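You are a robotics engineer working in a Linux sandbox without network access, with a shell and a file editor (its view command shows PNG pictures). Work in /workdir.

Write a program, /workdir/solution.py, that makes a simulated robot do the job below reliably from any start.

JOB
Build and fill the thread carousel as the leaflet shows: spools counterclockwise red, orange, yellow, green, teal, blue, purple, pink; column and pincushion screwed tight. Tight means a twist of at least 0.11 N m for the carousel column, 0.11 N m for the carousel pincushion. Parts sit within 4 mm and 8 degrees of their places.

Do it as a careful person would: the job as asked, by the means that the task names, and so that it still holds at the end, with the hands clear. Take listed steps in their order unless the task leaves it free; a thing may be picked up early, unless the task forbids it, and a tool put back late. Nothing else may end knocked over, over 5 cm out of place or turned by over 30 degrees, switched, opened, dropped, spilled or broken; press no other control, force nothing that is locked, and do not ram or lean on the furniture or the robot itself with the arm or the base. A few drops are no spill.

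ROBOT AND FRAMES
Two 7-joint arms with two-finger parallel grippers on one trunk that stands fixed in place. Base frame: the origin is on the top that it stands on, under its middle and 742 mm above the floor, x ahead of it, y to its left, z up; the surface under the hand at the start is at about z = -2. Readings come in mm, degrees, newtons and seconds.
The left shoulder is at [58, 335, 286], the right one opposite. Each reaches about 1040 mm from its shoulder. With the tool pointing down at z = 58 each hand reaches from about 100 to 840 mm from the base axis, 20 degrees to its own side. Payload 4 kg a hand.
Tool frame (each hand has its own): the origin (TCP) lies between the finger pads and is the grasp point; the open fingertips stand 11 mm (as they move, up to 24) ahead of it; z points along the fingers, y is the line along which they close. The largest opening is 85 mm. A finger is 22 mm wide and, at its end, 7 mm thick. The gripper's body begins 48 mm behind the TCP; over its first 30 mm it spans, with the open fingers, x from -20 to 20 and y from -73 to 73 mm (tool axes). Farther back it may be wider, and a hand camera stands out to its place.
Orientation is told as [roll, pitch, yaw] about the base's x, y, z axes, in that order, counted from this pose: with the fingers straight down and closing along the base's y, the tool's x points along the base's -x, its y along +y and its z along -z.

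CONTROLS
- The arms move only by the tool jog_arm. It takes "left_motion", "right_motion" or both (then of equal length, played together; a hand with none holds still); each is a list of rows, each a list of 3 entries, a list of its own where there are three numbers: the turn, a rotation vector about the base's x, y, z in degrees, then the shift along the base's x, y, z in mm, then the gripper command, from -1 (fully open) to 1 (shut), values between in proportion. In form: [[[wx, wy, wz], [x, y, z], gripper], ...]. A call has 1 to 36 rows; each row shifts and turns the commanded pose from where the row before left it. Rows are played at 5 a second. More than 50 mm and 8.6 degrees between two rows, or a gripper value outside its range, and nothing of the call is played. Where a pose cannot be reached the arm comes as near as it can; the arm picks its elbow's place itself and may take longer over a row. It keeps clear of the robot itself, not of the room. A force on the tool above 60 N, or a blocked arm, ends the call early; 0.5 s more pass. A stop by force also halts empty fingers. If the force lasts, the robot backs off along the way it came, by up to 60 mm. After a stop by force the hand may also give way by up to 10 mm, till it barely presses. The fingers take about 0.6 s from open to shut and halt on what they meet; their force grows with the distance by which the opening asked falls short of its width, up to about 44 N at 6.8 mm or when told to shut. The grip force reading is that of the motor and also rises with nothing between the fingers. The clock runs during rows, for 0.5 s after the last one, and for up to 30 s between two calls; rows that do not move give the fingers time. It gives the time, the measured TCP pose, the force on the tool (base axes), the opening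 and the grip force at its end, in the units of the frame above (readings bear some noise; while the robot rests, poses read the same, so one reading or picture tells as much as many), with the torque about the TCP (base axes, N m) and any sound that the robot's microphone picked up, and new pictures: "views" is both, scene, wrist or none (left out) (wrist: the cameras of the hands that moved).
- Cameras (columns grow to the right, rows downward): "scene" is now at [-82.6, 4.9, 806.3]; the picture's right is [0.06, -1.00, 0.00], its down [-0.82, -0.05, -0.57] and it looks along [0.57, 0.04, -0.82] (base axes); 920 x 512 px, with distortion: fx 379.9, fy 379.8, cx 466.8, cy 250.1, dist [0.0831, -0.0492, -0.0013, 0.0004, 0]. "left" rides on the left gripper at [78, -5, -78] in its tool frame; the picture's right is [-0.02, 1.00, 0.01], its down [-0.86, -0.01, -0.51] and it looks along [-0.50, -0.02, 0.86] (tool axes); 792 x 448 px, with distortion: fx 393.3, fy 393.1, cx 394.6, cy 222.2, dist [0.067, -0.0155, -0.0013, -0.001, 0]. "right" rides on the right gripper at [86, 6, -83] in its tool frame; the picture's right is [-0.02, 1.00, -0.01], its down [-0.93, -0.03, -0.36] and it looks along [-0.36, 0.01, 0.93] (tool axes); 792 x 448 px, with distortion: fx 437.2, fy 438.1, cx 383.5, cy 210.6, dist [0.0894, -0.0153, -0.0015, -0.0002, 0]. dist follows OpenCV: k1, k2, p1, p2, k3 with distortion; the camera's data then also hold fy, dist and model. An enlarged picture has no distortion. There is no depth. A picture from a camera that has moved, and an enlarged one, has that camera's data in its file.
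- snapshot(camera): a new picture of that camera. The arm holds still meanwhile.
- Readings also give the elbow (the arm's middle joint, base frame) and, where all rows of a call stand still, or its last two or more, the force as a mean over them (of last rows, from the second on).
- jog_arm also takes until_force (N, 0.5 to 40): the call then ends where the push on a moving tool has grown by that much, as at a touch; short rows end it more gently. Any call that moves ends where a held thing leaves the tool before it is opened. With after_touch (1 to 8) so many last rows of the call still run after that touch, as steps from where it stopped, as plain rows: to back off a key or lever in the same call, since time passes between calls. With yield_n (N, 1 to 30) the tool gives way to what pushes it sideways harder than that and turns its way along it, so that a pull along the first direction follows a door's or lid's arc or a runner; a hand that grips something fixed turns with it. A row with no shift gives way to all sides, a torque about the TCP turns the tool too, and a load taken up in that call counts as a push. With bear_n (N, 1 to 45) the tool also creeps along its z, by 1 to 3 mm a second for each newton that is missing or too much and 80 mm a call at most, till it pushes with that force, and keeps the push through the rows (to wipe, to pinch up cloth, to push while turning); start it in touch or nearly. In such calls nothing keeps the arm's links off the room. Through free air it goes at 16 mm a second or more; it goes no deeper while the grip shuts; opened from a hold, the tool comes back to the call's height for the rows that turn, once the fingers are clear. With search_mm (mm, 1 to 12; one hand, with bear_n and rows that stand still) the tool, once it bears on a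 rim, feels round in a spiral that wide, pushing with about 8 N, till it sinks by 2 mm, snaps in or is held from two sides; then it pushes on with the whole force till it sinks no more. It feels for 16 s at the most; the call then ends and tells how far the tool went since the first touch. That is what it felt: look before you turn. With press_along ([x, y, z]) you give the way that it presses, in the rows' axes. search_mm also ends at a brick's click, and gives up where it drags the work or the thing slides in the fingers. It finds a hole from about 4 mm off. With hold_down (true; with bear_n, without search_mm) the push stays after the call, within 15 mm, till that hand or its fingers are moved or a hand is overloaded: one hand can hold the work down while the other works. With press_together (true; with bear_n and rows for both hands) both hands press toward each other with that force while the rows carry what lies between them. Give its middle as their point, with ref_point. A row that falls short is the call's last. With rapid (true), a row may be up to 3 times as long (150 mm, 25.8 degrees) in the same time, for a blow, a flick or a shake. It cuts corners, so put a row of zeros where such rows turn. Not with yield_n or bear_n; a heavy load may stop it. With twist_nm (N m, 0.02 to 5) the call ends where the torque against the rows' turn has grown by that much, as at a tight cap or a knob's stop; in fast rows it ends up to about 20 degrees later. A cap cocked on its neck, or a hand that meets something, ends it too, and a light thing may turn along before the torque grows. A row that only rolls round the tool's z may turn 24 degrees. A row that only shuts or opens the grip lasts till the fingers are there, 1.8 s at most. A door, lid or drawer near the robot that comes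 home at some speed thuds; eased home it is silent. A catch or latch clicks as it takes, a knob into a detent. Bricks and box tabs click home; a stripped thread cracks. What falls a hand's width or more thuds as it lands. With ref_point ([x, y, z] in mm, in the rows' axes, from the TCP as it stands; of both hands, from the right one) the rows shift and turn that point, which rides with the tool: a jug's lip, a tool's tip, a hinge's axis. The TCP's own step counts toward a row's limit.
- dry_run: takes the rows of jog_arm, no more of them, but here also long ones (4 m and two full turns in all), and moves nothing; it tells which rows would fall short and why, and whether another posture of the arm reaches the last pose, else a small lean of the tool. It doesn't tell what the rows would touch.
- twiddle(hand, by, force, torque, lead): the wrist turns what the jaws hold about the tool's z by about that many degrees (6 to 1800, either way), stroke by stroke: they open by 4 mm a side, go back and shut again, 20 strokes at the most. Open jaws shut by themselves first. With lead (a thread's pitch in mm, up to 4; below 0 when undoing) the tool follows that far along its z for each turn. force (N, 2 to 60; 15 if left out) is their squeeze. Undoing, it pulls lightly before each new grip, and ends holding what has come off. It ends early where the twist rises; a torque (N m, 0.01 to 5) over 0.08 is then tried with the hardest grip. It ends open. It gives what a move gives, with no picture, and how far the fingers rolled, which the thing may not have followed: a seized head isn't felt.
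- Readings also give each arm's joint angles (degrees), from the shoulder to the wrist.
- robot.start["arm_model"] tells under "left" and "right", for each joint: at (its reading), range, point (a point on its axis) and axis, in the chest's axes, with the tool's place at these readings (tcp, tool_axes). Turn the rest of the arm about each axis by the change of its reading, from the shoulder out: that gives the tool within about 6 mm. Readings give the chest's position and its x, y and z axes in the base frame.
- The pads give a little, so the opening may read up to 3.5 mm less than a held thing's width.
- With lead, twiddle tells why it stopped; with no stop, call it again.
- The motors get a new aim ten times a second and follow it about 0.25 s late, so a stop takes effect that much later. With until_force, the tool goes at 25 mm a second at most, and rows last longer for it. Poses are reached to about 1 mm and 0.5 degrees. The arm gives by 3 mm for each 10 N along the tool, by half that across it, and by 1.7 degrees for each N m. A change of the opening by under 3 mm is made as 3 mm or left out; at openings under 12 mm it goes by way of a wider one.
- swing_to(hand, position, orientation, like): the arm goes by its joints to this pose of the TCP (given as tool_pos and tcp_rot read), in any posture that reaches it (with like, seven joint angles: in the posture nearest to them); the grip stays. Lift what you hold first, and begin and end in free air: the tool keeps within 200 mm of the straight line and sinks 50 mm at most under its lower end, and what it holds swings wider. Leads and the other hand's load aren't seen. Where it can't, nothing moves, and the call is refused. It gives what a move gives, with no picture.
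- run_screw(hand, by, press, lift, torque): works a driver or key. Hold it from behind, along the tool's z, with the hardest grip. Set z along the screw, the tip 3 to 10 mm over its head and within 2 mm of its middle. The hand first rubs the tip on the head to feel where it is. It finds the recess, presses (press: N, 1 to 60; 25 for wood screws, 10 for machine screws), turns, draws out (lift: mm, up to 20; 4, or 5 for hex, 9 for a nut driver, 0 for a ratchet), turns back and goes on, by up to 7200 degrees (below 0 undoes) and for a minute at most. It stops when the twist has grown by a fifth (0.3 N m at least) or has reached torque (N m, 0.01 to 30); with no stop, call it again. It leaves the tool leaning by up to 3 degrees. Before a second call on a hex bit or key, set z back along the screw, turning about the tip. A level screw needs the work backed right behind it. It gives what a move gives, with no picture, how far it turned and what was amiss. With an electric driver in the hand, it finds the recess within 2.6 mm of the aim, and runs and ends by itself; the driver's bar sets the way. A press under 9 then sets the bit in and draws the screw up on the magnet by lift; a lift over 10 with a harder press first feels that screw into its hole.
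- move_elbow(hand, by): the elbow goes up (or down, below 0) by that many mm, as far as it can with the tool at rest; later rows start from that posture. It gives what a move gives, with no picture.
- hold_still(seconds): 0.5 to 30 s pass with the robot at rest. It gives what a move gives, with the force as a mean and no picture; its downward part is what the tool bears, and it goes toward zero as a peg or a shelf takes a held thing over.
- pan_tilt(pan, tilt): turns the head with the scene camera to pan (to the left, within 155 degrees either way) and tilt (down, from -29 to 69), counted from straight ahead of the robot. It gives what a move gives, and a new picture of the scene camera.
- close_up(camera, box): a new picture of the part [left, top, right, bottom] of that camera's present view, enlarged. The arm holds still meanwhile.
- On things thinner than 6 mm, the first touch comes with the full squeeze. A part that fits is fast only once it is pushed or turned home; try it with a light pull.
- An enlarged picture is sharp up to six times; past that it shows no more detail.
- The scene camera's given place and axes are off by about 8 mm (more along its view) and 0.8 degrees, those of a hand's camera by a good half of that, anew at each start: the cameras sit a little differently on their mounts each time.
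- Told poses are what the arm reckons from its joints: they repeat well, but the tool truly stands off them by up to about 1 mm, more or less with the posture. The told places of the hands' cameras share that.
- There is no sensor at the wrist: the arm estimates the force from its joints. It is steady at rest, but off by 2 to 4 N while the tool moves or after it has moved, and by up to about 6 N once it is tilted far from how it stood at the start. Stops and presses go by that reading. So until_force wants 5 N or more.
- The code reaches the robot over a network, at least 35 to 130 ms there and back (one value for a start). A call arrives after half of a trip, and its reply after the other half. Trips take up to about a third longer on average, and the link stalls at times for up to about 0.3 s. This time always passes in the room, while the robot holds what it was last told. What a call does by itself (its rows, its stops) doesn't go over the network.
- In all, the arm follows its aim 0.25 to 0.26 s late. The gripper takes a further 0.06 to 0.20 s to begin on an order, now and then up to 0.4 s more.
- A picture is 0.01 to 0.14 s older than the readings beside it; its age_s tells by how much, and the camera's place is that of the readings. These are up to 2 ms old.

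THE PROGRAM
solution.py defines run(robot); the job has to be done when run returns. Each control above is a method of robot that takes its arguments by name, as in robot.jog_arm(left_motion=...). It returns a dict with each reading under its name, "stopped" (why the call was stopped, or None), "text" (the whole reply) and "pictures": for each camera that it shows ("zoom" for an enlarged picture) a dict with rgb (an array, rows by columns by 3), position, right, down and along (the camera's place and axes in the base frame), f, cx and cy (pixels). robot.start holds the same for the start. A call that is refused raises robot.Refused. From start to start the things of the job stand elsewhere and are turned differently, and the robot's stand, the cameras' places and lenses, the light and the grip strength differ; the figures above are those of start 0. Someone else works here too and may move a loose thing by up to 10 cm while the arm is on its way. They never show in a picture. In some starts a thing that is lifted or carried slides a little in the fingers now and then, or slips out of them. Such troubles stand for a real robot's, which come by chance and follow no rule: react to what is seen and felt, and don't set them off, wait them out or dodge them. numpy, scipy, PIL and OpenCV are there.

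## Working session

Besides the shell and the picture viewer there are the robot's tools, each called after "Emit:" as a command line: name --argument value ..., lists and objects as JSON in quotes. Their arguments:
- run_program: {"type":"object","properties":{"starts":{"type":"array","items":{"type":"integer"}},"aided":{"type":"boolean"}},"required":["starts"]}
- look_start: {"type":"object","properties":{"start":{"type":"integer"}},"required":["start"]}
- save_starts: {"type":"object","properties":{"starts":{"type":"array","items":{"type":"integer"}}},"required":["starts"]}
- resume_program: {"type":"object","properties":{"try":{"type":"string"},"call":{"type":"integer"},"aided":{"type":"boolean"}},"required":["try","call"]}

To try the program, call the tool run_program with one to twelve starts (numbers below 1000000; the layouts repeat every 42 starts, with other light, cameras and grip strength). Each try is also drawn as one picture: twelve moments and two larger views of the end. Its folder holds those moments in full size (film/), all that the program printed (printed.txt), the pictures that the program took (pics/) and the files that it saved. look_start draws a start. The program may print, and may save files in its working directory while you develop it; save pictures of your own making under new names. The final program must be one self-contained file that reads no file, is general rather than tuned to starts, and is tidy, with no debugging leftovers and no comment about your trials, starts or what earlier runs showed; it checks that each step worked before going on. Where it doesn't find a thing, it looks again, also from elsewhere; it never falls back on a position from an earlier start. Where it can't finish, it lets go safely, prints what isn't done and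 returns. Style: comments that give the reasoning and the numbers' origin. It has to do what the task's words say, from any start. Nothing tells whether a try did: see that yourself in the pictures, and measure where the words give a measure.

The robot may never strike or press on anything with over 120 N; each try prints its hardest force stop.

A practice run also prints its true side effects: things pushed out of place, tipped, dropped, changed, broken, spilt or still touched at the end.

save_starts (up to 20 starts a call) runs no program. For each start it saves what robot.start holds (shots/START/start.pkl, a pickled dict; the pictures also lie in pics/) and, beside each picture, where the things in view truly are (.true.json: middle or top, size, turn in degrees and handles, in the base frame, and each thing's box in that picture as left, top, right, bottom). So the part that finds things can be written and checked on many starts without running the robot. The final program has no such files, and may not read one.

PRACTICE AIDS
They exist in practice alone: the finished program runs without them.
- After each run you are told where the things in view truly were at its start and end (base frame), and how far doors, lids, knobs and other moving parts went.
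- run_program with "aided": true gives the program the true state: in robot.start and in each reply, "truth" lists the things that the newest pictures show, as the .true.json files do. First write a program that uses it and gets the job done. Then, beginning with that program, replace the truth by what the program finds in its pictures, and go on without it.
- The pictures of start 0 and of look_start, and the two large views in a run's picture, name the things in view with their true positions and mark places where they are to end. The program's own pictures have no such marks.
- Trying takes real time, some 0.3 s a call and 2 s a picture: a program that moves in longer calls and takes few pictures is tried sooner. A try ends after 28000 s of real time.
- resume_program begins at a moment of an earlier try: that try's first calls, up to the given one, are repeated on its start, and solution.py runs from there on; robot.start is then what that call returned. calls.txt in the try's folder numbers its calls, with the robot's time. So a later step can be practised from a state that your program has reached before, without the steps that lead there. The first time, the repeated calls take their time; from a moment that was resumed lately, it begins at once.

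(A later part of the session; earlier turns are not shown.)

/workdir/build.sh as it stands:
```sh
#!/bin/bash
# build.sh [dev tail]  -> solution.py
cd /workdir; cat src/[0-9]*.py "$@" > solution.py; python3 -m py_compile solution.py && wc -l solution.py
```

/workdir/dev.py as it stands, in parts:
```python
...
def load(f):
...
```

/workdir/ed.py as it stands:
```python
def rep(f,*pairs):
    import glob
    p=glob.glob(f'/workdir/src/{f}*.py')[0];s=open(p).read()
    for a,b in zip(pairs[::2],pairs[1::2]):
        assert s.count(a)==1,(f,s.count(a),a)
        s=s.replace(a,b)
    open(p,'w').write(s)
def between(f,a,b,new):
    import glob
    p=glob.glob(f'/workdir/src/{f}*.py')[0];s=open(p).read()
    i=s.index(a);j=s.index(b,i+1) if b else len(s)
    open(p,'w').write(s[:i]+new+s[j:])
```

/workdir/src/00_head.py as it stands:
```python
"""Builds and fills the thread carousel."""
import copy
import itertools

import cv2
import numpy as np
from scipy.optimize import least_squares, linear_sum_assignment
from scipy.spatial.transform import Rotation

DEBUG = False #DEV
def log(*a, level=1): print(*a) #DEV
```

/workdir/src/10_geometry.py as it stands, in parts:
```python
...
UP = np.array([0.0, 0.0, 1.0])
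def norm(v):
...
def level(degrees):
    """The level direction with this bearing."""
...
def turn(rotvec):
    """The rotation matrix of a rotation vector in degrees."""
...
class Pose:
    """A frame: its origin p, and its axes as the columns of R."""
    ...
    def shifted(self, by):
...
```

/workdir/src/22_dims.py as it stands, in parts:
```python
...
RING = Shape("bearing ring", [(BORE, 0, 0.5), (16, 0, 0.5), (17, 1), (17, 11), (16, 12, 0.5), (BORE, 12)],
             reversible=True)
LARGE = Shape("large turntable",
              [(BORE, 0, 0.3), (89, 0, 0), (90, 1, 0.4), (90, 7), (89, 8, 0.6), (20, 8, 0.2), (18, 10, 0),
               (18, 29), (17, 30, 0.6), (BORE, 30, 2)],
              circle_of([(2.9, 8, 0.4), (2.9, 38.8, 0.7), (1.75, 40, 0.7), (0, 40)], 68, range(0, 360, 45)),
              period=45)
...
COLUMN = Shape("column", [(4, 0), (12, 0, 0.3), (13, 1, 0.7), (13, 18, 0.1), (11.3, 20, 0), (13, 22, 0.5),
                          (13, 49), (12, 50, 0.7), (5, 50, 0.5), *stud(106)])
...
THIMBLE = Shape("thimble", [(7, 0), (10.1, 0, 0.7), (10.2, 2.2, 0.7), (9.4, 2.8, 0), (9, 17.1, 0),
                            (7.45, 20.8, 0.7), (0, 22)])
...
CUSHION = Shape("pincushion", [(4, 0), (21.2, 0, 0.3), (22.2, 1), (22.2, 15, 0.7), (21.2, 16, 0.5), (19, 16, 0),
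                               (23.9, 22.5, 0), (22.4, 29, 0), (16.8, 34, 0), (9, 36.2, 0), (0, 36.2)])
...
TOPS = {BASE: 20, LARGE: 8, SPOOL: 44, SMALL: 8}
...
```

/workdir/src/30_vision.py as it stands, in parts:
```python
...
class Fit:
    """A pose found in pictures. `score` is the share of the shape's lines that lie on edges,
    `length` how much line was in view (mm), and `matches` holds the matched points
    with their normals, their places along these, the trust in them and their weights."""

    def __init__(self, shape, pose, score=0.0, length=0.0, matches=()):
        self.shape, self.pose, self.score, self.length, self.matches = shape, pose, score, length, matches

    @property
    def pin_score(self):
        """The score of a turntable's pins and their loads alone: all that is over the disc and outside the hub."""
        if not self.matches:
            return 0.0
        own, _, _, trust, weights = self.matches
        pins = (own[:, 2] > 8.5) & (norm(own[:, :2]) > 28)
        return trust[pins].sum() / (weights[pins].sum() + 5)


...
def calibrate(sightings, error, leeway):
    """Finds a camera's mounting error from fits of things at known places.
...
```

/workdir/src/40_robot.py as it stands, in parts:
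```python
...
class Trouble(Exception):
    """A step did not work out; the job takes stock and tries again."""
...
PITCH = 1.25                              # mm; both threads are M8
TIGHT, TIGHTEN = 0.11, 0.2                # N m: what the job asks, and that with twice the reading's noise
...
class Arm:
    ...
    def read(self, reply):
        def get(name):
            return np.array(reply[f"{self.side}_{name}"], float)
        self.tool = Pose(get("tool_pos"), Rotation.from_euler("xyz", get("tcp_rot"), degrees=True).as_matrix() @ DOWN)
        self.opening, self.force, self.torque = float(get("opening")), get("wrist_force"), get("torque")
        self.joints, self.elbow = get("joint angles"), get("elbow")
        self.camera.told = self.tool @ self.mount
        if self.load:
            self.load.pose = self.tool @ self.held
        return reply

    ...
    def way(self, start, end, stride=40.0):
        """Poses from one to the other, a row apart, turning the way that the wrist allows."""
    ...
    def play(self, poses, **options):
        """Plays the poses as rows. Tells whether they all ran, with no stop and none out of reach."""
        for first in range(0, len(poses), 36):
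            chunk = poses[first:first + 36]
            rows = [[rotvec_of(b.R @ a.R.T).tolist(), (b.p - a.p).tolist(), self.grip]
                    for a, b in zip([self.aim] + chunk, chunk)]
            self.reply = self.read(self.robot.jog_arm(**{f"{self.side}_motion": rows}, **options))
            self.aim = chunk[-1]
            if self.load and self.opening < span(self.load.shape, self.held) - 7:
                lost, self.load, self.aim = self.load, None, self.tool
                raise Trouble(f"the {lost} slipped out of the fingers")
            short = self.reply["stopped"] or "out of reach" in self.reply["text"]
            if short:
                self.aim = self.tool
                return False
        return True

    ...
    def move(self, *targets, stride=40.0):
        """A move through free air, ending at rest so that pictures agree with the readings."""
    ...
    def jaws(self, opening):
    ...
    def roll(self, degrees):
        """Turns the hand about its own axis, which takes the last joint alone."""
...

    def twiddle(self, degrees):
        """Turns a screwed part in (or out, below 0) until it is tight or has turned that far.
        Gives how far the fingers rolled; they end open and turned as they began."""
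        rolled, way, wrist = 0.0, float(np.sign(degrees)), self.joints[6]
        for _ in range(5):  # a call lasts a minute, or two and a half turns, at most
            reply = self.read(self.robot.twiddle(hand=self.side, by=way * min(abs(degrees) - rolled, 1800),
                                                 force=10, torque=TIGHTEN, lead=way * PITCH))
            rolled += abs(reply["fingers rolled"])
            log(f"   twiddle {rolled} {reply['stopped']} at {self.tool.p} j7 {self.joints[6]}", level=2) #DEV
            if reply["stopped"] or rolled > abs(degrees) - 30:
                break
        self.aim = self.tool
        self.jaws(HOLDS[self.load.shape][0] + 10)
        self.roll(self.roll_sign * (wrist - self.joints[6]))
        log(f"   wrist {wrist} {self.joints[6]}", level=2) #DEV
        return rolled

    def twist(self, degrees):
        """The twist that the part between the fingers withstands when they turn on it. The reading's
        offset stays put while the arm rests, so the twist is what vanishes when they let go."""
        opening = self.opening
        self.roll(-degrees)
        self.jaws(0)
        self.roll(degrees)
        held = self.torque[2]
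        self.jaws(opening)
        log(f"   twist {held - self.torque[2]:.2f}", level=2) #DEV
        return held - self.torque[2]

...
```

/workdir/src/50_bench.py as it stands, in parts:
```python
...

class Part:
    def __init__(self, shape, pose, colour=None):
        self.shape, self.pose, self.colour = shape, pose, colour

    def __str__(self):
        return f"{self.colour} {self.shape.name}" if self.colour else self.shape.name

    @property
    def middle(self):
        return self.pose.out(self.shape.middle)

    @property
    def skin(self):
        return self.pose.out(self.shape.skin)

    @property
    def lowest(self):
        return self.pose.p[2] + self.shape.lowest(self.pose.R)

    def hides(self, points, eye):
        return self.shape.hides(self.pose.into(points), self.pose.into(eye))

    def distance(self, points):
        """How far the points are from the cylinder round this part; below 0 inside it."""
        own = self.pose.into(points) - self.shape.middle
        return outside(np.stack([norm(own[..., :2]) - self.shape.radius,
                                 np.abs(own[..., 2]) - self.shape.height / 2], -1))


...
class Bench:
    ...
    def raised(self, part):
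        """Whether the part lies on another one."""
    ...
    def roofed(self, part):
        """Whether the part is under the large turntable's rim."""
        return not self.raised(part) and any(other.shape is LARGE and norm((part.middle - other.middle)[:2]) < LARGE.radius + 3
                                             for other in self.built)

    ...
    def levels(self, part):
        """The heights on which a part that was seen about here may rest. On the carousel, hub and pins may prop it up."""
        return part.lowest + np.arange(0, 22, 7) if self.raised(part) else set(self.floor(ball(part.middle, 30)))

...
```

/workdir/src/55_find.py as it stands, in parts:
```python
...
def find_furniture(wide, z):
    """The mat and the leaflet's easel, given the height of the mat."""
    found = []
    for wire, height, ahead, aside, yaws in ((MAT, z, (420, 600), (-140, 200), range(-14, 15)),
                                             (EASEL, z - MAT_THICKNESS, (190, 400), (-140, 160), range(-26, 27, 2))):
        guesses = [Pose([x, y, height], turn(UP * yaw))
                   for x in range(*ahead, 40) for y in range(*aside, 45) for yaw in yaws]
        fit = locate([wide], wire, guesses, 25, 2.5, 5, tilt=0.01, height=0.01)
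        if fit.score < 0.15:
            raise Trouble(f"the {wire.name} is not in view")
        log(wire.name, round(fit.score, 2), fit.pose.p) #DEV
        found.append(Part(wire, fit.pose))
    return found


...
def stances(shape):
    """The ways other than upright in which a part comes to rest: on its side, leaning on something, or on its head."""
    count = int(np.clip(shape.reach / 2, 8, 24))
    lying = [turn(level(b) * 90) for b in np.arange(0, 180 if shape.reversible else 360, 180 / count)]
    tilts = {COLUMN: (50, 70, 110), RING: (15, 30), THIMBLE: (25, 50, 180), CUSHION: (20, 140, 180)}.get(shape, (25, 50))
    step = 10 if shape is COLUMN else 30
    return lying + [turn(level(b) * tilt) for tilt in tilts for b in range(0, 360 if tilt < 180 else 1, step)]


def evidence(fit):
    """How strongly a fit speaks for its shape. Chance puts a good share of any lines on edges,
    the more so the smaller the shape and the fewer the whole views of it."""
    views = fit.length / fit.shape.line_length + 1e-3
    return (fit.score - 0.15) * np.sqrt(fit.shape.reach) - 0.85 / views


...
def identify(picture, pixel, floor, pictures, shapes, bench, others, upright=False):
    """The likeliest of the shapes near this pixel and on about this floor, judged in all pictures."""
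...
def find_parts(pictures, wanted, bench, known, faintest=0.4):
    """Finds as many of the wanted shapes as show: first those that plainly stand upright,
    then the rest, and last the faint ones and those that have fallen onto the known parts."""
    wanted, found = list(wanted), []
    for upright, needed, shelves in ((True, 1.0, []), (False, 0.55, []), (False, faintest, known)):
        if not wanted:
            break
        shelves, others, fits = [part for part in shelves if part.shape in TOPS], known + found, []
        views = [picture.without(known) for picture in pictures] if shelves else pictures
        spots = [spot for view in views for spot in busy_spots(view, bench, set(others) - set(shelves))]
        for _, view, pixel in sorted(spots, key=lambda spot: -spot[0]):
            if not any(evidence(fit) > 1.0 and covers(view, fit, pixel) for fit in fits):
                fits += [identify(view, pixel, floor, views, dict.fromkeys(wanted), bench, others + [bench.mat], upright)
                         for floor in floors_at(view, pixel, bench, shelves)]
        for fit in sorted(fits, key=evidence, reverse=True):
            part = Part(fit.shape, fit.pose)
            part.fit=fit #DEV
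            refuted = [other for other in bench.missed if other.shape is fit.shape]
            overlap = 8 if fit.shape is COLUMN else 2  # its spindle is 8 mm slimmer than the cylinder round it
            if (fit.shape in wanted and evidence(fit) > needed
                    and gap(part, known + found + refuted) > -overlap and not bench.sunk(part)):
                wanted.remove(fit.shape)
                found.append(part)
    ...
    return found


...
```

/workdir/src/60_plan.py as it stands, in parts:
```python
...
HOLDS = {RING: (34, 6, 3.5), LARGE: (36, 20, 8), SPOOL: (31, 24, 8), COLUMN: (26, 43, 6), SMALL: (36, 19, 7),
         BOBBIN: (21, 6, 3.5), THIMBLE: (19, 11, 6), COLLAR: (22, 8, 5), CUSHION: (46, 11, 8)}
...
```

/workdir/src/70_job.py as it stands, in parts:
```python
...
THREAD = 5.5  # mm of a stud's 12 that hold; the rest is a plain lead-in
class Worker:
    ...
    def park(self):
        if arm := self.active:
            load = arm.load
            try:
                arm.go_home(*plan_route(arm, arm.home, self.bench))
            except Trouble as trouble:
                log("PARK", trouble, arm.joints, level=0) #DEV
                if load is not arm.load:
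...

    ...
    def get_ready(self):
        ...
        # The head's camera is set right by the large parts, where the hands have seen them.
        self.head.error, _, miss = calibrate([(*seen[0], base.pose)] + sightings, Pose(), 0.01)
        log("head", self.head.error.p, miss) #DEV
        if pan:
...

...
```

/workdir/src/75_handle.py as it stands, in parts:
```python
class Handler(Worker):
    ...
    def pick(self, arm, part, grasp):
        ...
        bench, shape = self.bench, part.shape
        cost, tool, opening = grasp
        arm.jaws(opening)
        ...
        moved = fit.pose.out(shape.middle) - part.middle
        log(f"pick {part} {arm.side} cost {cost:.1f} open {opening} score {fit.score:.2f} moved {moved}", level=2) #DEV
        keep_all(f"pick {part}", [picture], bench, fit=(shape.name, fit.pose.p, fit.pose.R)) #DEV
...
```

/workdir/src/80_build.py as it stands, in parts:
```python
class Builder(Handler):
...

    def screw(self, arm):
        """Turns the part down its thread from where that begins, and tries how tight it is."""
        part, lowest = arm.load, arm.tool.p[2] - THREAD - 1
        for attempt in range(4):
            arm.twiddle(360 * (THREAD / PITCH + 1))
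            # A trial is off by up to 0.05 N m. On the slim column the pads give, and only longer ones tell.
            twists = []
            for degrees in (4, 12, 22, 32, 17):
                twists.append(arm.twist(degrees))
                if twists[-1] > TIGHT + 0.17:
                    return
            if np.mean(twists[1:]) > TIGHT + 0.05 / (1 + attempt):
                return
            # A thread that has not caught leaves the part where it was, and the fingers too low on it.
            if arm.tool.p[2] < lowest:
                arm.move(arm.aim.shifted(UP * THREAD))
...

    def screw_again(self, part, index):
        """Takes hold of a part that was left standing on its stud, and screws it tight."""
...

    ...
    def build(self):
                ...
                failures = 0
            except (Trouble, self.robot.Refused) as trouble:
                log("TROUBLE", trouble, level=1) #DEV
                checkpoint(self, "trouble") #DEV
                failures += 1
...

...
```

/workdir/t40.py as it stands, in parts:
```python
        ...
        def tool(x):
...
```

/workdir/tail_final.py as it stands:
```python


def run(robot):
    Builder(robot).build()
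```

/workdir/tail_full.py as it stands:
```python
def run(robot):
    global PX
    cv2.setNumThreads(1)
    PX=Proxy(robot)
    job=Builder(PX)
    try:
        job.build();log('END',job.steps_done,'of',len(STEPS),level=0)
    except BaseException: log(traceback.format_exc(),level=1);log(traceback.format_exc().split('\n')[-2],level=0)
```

View /workdir/runs/030_start126/film.png

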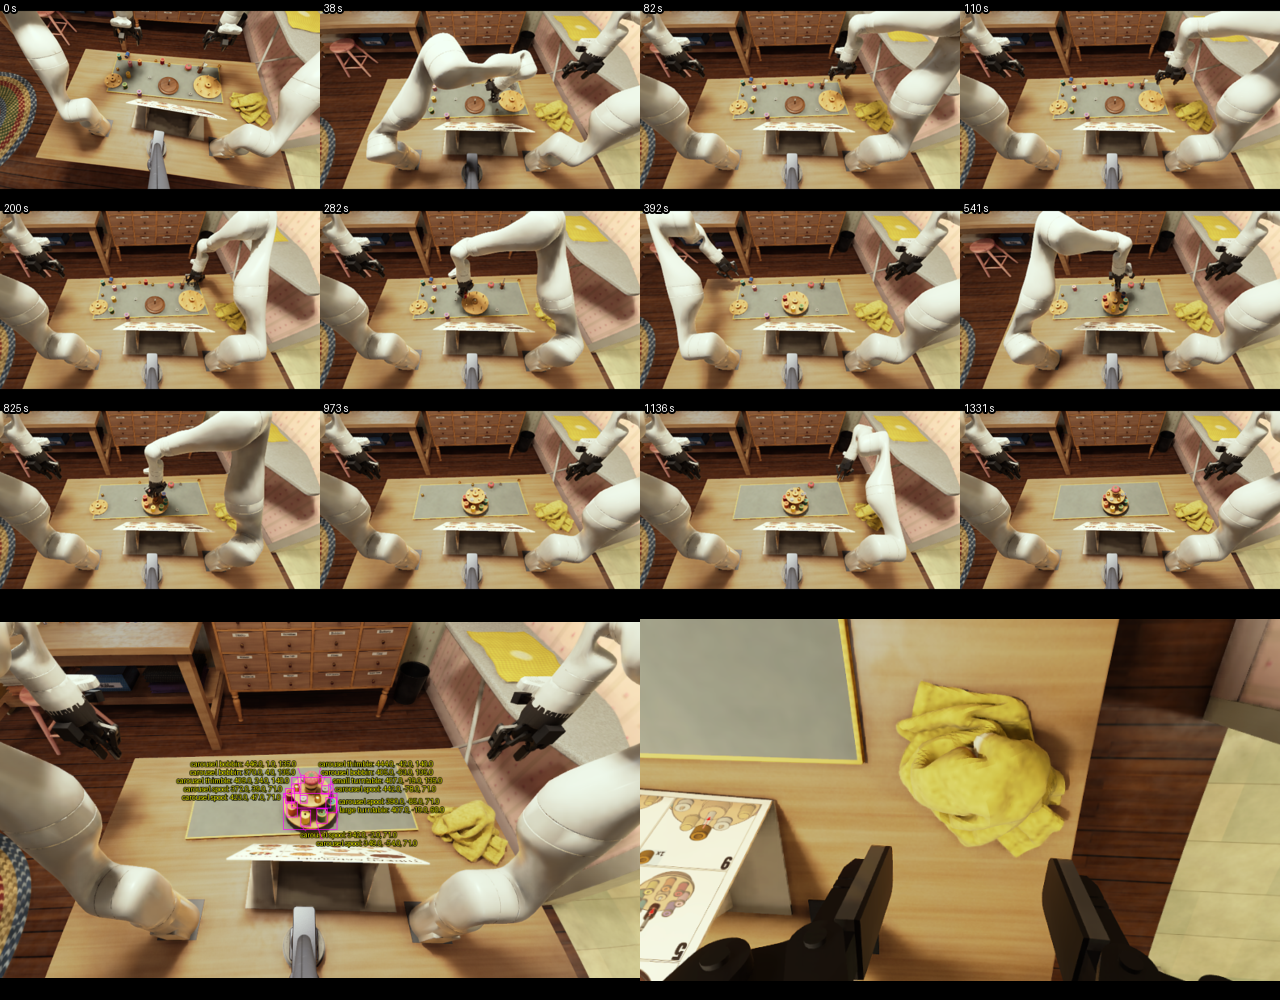

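```bash
cd /workdir && grep -n -A42 "checkpoint 10$" runs/030_start126/log.txt | cut -c1-230; grep -n -A22 "checkpoint 10$" runs/030_start134/log.txt | cut -c1-230 | grep -E "grip|twi|gauge"
```

```text
134:[315 578s] checkpoint 10
135-[318 587s] inspect column 0.55 moved [-0.2 -0.5  0.1] tilt 0
136-[321 590s] pick column right cost 0.0 open 40 score 0.52 moved [-0.  -0.1 -0. ]
137-[323 596s]    grip 26.0 at [ 0.4 -0.2 -0.2] F [ 1.4 -1.3  1.5]
138-[326 601s]    sight large turntable 0.51 pins 0.53 shift [-0.6 -0.7  0.1] spin 0.4 tilt 0.4
139-[327 601s]    gauge 0.51 foot [ 0.5  0.  60.7] change [ 0.4  0.3 -0.1] lean [0.5 0.9]
140-[331 605s]    over [ 0.5 -0.3 14.4] F [-0.9  0.8 -0.3]
141-[332 607s]    down [0.3 0.1 5.9] F [-2.4  0.4  0.2]
142-[332 607s] checkpoint screw
143-[333 669s]    twiddle 930.0 None at [407.3 -19.3 137. ] j7 -175.2
144-[334 743s]    ! twiddle stopped: the twist at the wrist rose to the torque asked for
145-[334 743s]    twiddle 1651.0 the twist at the wrist rose to the torque asked for at [406.8 -19.2 133.5] j7 -36.7
146-[336 745s]    wrist -5.5 -11.1
147-[340 750s]    twist 0.14
148-[344 755s]    twist 0.14
149-[348 760s]    twist 0.10
150-[352 766s]    twist 0.11
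151-[356 772s]    twist 0.18
152-[357 783s]    ! twiddle stopped: the twist at the wrist rose to the torque asked for
153-[357 783s]    twiddle 2.0 the twist at the wrist rose to the torque asked for at [407.1 -19.1 133.6] j7 -19.7
154-[359 785s]    wrist -11.5 -12.9
155-[363 790s]    twist 0.17
156-[367 795s]    twist 0.14
157-[371 800s]    twist 0.17
158-[375 806s]    twist 0.04
159-[379 812s]    twist 0.11
160-[381 824s]    ! twiddle stopped: the twist at the wrist rose to the torque asked for
161-[381 824s]    twiddle 2.0 the twist at the wrist rose to the torque asked for at [407.3 -19.  139. ] j7 -19.3
162-[383 826s]    wrist -13.0 -14.0
163-[387 830s]    twist 0.14
164-[391 835s]    twist 0.14
165-[395 840s]    twist 0.06
166-[399 846s]    twist 0.18
167-[403 851s]    twist 0.13
168-[406 855s]    sight large turntable 0.54 pins 0.53 shift [ 0.1  0.  -0.2] spin -0.4 tilt 0.3
169-[406 855s]    seated 0.47 off [ 0.   0.1 -0.5] tilt 0.1
170-[406 855s] checkpoint 11
171-[411 868s] inspect small turntable 0.55 moved [-0.5 -0.7 -0.3] tilt 0
172-[415 881s]    sight large turntable 0.51 pins 0.53 shift [ 0.6  0.2 -0.6] spin -0.3 tilt 0.2
173-[418 887s] pick small turntable left cost 1.7 open 50 score 0.63 moved [ 0.4 -0.   0.5]
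174-[420 891s]    grip 35.1 at [-0.8  0.2  0.1] F [ 0.7 -0.3  1.2]
175-[423 898s]    gauge 0.65 foot [ 0.5 -0.3 34.8] change [-0.  -0.8 -0.4] lean [-0.1 -0.1]
176-[427 902s]    over [-0.3 -0.3 59.4] F [-0.7 -0.4  1.5]
164-[382 687s]    grip 26.0 at [ 0.5 -0.1  0.4] F [ 0.1 -0.9  2. ]
166-[386 693s]    gauge 0.51 foot [ 0.2  0.4 61.5] change [0.7 0.3 0. ] lean [-0.2  0.4]
170-[392 760s]    twiddle 920.0 None at [457.  -19.2 135.1] j7 -175.1
171-[393 812s]    ! twiddle stopped: the twist at the wrist rose to the torque asked for
172-[393 812s]    twiddle 1422.0 the twist at the wrist rose to the torque asked for at [457.5 -18.5 134.8] j7 -126.7
174-[399 822s]    twist 0.50
181-[416 861s]    grip 34.0 at [ 0.1  0.1 -0.5] F [-1.1  0.7 -0.4]
182-[419 869s]    gauge 0.53 foot [-0.6  0.6 35.1] change [-0.6  0.6  0.4] lean [0.4 0.2]
```

```bash
cd /workdir && grep -h "! twiddle" runs/*/log.txt | sed 's/^\[[^]]*\]//' | sort | uniq -c | sort -rn | head; grep -h "   ! jog" runs/030*/log.txt | sed 's/^\[[^]]*\]//; s/[0-9.]\+/N/g' | cut -c1-170| sort | uniq -c | sort -rn | head; python3 -m pyflakes --version; python3 -m pycodestyle --version; python3 --version
```

```text
     91     ! twiddle stopped: the twist at the wrist rose to the torque asked for
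      2     ! twiddle the twist at the wrist rose to the torque asked for []
      1     ! twiddle stopped: the arm has no room for the strokes
      2     ! jog_arm stopped in row N (right hand): the force on the tool changed by as much as was asked; the commanded pose now lies on the row's line, as far along as t
      2     ! jog_arm stopped in row N (left hand): the held thing left the tool; the commanded pose is now the measured one
      2     ! jog_arm stopped in row N (left hand): the force on the tool changed by as much as was asked; the commanded pose now lies on the row's line, as far along as th
      2     ! jog_arm heard: thud stopped in row N (left hand): the held thing left the tool; the commanded pose is now the measured one
      1     ! jog_arm stopped in row N (right hand): the force on the tool changed by as much as was asked; the commanded pose now lies on the row's line, as far along as 
Python 3.13.15
python3.13: No module named pyflakes
python3.13: No module named pycodestyle
```

```bash
cd /workdir && grep -l "no room for the strokes" runs/*/log.txt; grep -h -B8 -A22 "! twiddle stopped: the arm has no room" runs/*/log.txt | cut -c1-200
```

```text
runs/020_start8/log.txt
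[611 1133s] pick pincushion right cost 0.0 open 60 score 0.51 moved [-0.2  0.1  0.1]
[613 1138s]    grip 45.6 at [0.5 0.  0.1] F [ 1.1 -0.9  0.7]
[616 1143s]    sight small turntable 0.50 pins 0.48 shift [-0.   0.1 -0.3] spin -0.1 tilt 0.2
[617 1143s]    gauge 0.60 foot [ 0.1  0.3 24.3] change [ 0.6  0.4 -0.7] lean [-0.1  0.4]
[621 1146s]    over [-0.3 -0.6 14.4] F [ 1.3  0.  -1.3]
[622 1148s]    down [ 0.1 -0.2  6.8] F [-0.1  0.2  1.1]
[622 1148s] checkpoint screw
[623 1211s]    twiddle 920.0 None at [456.8 -18.9 192.2] j7 -175.8
[624 1258s]    ! twiddle stopped: the arm has no room for the strokes
[624 1258s]    twiddle 1107.0 the arm has no room for the strokes at [456.8 -19.3 192.7] j7 -176.4
[626 1266s]    wrist -4.3 -18.6
[630 1270s]    twist 0.00
[634 1275s]    twist 0.02
[635 1304s]    ! twiddle stopped: the twist at the wrist rose to the torque asked for
[635 1304s]    twiddle 290.0 the twist at the wrist rose to the torque asked for at [452.7 -14.6 191.2] j7 -132.1
[637 1309s]    wrist -18.5 -32.4
[641 1314s]    twist 0.56
[644 1317s]    pins 0.02
[644 1317s]    sight small turntable 0.44 pins 0.38 shift [-2.9  3.4  0.1] spin -17.6 tilt 0.2
[644 1317s]    seated 0.48 off [-0.1  0.1  1.1] tilt 0.4
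[646 1328s] END 20 of 20
```

```bash
cd /workdir && cp -r src src_030 && python3 - <<'E'
from ed import *
between('40','    def twiddle(self','    def twist(self','''    def twiddle(self, degrees):
        """Screws the part in by this much at most. Tells whether it came tight on the way.
        The fingers end open and turned as they began."""
        wrist = self.joints[6]
        for _ in range(5):  # a call lasts a minute, or two and a half turns, at most
            reply = self.read(self.robot.twiddle(hand=self.side, by=min(degrees, 1800),
                                                 force=10, torque=TIGHTEN, lead=PITCH))
            degrees -= abs(reply["fingers rolled"])
            log(f"   twiddle {abs(reply['fingers rolled'])} {reply['stopped']} at {self.tool.p} j7 {self.joints[6]}", level=2) #DEV
            if reply["stopped"] or degrees < 30:
                break
        self.aim = self.tool
        self.jaws(HOLDS[self.load.shape][0] + 10)
        self.roll(self.roll_sign * (wrist - self.joints[6]))
        log(f"   wrist {wrist} {self.joints[6]}", level=2) #DEV
        return "torque" in (reply["stopped"] or "")

''')
rep('40','''            self.reply = self.read(''','''            reply = self.read(''',
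'''            short = self.reply["stopped"] or "out of reach" in self.reply["text"]
            if short:''','''            if reply["stopped"] or "out of reach" in reply["text"]:''')
between('80','    def screw(self','    def screw_again','''    def screw(self, arm):
        """Turns the part down its thread from where that begins, and tries how tight it is."""
        part, lowest = arm.load, arm.tool.p[2] - THREAD - 1
        for _ in range(4):
            stopped = arm.twiddle(360 * (THREAD / PITCH + 1))
            # The measured twist has to be over the mark by three times its noise. Where the pads creep
            # it reads too low; then the part is tight if it stops a second go at once.
            if any(arm.twist(degrees) > TIGHT + 0.15 for degrees in (4, 12, 22)) or stopped and arm.twiddle(60):
                return
            # A thread that has not caught leaves the part where it was, and the fingers too low on it.
            if not stopped and arm.tool.p[2] < lowest:
                arm.move(arm.aim.shifted(UP * THREAD))
        raise Trouble(f"the {part} does not come tight")

''')
E
cat > mkfinal.sh <<'E'
#!/bin/bash
# the source without its #DEV lines -> $1 (final.py)
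cd /workdir; out=${1:-final.py}
cat src/[0-9]*.py tail_final.py | grep -v '#DEV$' > $out
python3 -m py_compile $out && wc -l $out && awk 'length>120{print FILENAME":"NR": "length}' $out
python3 lint.py $out
E
chmod +x mkfinal.sh; cat > lint.py <<'E'
import ast,sys,re,collections,builtins
s=open(sys.argv[1]).read();t=ast.parse(s)
loads=collections.Counter(n.id for n in ast.walk(t) if isinstance(n,ast.Name) and isinstance(n.ctx,ast.Load))
attrs=collections.Counter(n.attr for n in ast.walk(t) if isinstance(n,ast.Attribute) and isinstance(n.ctx,ast.Load))
glob=set()
for n in t.body:
    if isinstance(n,(ast.FunctionDef,ast.ClassDef)): glob.add(n.name)
    elif isinstance(n,(ast.Import,ast.ImportFrom)): glob|={a.asname or a.name for a in n.names}
    elif isinstance(n,ast.Assign): glob|={x.id for g in n.targets for x in ast.walk(g) if isinstance(x,ast.Name)}
print('unused globals',[g for g in glob if not loads[g]])
print('unused attrs',{n.attr for n in ast.walk(t) if isinstance(n,ast.Attribute) and isinstance(n.ctx,ast.Store) and not attrs[n.attr]})
fs=[n for n in t.body if isinstance(n,ast.FunctionDef)]
for c in t.body:
    if isinstance(c,ast.ClassDef):
        for f in c.body:
            if isinstance(f,ast.FunctionDef):
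                fs.append(f)
                if not attrs[f.name] and f.name[:2]!='__': print('unused method',f.name)
for f in fs:
    st={n.id for n in ast.walk(f) if isinstance(n,ast.Name) and isinstance(n.ctx,ast.Store)}|{n.arg for n in ast.walk(f) if isinstance(n,ast.arg)}|{n.name for n in ast.walk(f) if isinstance(n,(ast.ExceptHandler,ast.FunctionDef)) and n.name and n is not f}
    ld={n.id for n in ast.walk(f) if isinstance(n,ast.Name) and isinstance(n.ctx,ast.Load)}
    if u:=st-ld-{'_','self'}: print(f.name,'unused',u)
    if u:=ld-st-glob-set(dir(builtins)): print(f.name,'undefined',u)
    if u:=st&glob: print(f.name,'shadows',u)
for m in re.finditer(r'\n{4,}|[^\n]\n{1,2}(?=(def |class |# -----))',s):
    line=s[:m.start()+1].split('\n')[-1]
    if not line.startswith('# ---'): print('spacing at',s[:m.end()].count('\n')+1)
E
./mkfinal.sh
```

```text
1946 final.py
final.py:908: 127
final.py:916: 122
final.py:1014: 121
final.py:1096: 121
unused globals ['run']
unused attrs {'force'}
edges_across shadows {'span'}
sweep shadows {'span'}
slide shadows {'span'}
locate shadows {'span'}
relocate shadows {'span'}
name_colours unused {'row'}
outline unused {'eye'}
posture shadows {'span'}
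stretch shadows {'span'}
park unused {'trouble'}
get_ready unused {'miss'}
sight shadows {'span'}
pick unused {'cost'}
spacing at 279
spacing at 1157
spacing at 1703
```

```bash
cd /workdir && python3 - <<'E'
from ed import *
import re,glob
for f in ('40','60','75','80'):
    p=glob.glob(f'src/{f}*.py')[0];s=open(p).read();s=re.sub(r'\bspan\(','width_of(',s);open(p,'w').write(s)
between('00','"""Builds','import copy','''"""Builds and fills the thread carousel.

Every part is a turned body of known size, so it is found by fitting its outline to the edges in
enlarged pictures. The cameras are first calibrated on the carousel's base. A survey then finds all
parts, and each step of the leaflet goes the same way: look closely at the part, take it (standing
it up or passing it on first, if need be), see how it sits in the fingers, look at its pin, lower it
by touch, screw it tight if it has a thread, and see that it is seated. Whatever goes wrong raises
`Trouble`; the robot then frees its hand, surveys the bench anew and tries that step again.

Lengths are in mm and angles in degrees, in the robot's base frame unless said otherwise.
"""
''')
rep('30','''    with their normals, their places along these, the trust in them and their weights."""''','''    with their normals, their places along these, the trust in them and their weights.

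    A true fit scores about 0.5, as some lines always lack contrast, and chance about 0.15. The scores
    that the program asks for lie in between: the lower, the better the place is known beforehand.
    """''')
rep('50','''        return not self.raised(part) and any(other.shape is LARGE and norm((part.middle - other.middle)[:2]) < LARGE.radius + 3
                                             for other in self.built)''','''        apart = [norm((part.middle - other.middle)[:2]) for other in self.built if other.shape is LARGE]
        return not self.raised(part) and min(apart, default=np.inf) < LARGE.radius + 3''',
'''"""The heights on which a part that was seen about here may rest. On the carousel, hub and pins may prop it up."""''','''"""The heights on which a part seen about here may rest. On the carousel, hub and pins may prop it up."""''',
'''class Part:
''','''class Part:
    """A shape at a pose. Spools also have a colour."""

''')
rep('55','''    tilts = {COLUMN: (50, 70, 110), RING: (15, 30), THIMBLE: (25, 50, 180), CUSHION: (20, 140, 180)}.get(shape, (25, 50))
    step = 10 if shape is COLUMN else 30
    return lying + [turn(level(b) * tilt) for tilt in tilts for b in range(0, 360 if tilt < 180 else 1, step)]''','''    tilts = {COLUMN: (50, 70, 110), RING: (15, 30), THIMBLE: (25, 50, 180), CUSHION: (20, 140, 180)}
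    step = 10 if shape is COLUMN else 30  # a long part's ends move far with a small turn
    return lying + [turn(level(b) * tilt) for tilt in tilts.get(shape, (25, 50))
                    for b in range(0, 360 if tilt < 180 else 1, step)]''',
'''                fits += [identify(view, pixel, floor, views, dict.fromkeys(wanted), bench, others + [bench.mat], upright)''','''                fits += [identify(view, pixel, floor, views, shapes, bench, others + [bench.mat], upright)''',
'''        shelves, others, fits = [part for part in shelves if part.shape in TOPS], known + found, []
''','''        shapes, others, fits = list(dict.fromkeys(wanted)), known + found, []
        shelves = [part for part in shelves if part.shape in TOPS]
''',
'''    the more so the smaller the shape and the fewer the whole views of it."""''','''    the more so the smaller the shape and the fewer the whole views of it.
    On this scale a part in plain view has 1 or more, and chance stays under about 0.5."""''',
'''    """The mat and the leaflet's easel, given the height of the mat."""''','''    """The mat and the leaflet's easel, given the height of the mat. The easel stands between robot and mat."""''')
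rep('70','''            except Trouble as trouble:
                log("PARK", trouble, arm.joints, level=0) #DEV''','''            except Trouble:
                log("PARK", arm.joints, level=0) #DEV''',
'''        self.head.error, _, miss = calibrate([(*seen[0], base.pose)] + sightings, Pose(), 0.01)
        log("head", self.head.error.p, miss) #DEV''','''        self.head.error = calibrate([(*seen[0], base.pose)] + sightings, Pose(), 0.01)[0]
        log("head", self.head.error.p) #DEV''')
rep('75','''        cost, tool, opening = grasp''','''        _, tool, opening = grasp''','cost {cost:.1f}','cost {grasp[0]:.1f}')
rep('40','''        self.opening, self.force, self.torque = float(get("opening")), get("wrist_force"), get("torque")
''','''        self.opening, self.torque = float(get("opening")), get("torque")
        self.force = get("wrist_force") #DEV
''')
# spacing between the files
for p in sorted(glob.glob('src/[1-9]*.py')):
    s=open(p).read().strip('\n')
    open(p,'w').write(('\n' if '22_' in p and not s.startswith('def') or '10_' in p else '\n\n')+s+'\n')
E
./mkfinal.sh; sed -n 1,25p final.py; grep -n "span(" t4*.py t3*.py tail_drop.py | head
```

```text
1967 final.py
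unused globals ['run']
unused attrs set()
name_colours unused {'row'}
outline unused {'eye'}
"""Builds and fills the thread carousel.

Every part is a turned body of known size, so it is found by fitting its outline to the edges in
enlarged pictures. The cameras are first calibrated on the carousel's base. A survey then finds all
parts, and each step of the leaflet goes the same way: look closely at the part, take it (standing
it up or passing it on first, if need be), see how it sits in the fingers, look at its pin, lower it
by touch, screw it tight if it has a thread, and see that it is seated. Whatever goes wrong raises
`Trouble`; the robot then frees its hand, surveys the bench anew and tries that step again.

Lengths are in mm and angles in degrees, in the robot's base frame unless said otherwise.
"""
import copy
import itertools

import cv2
import numpy as np
from scipy.optimize import least_squares, linear_sum_assignment
from scipy.spatial.transform import Rotation


# ---------------------------------------------------------------- geometry

UP = np.array([0.0, 0.0, 1.0])


t43.py:35:            a.load,a.held,a.aim=part,tool.inverse()@part.pose,tool;a.opening=span(shape,a.held);a.aim=plan_lift(a,b);note+=f' L{norm((a.aim.p-tool.p)[:2]):.0f}'*bool(norm((a.aim.p-tool.p)[:2])>1)
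```

```bash
cd /workdir && sed -i 's/\bspan(/width_of(/' t43.py && python3 - <<'E'
from ed import *
rep('80','''            except (Trouble, self.robot.Refused) as trouble:
                log("TROUBLE", trouble, level=1) #DEV
''','''            except Exception as trouble:  # also a refused call, or a fit that breaks down on an odd picture
                log("TROUBLE", trouble, level=1) #DEV
                isinstance(trouble, Trouble) or log("Error", traceback.format_exc()[-600:], level=0) #DEV
''')
E
./mkfinal.sh; ./build.sh devlib.py tail_full.py
```

```text
1967 final.py
unused globals ['run']
unused attrs set()
name_colours unused {'row'}
outline unused {'eye'}
2055 solution.py
```

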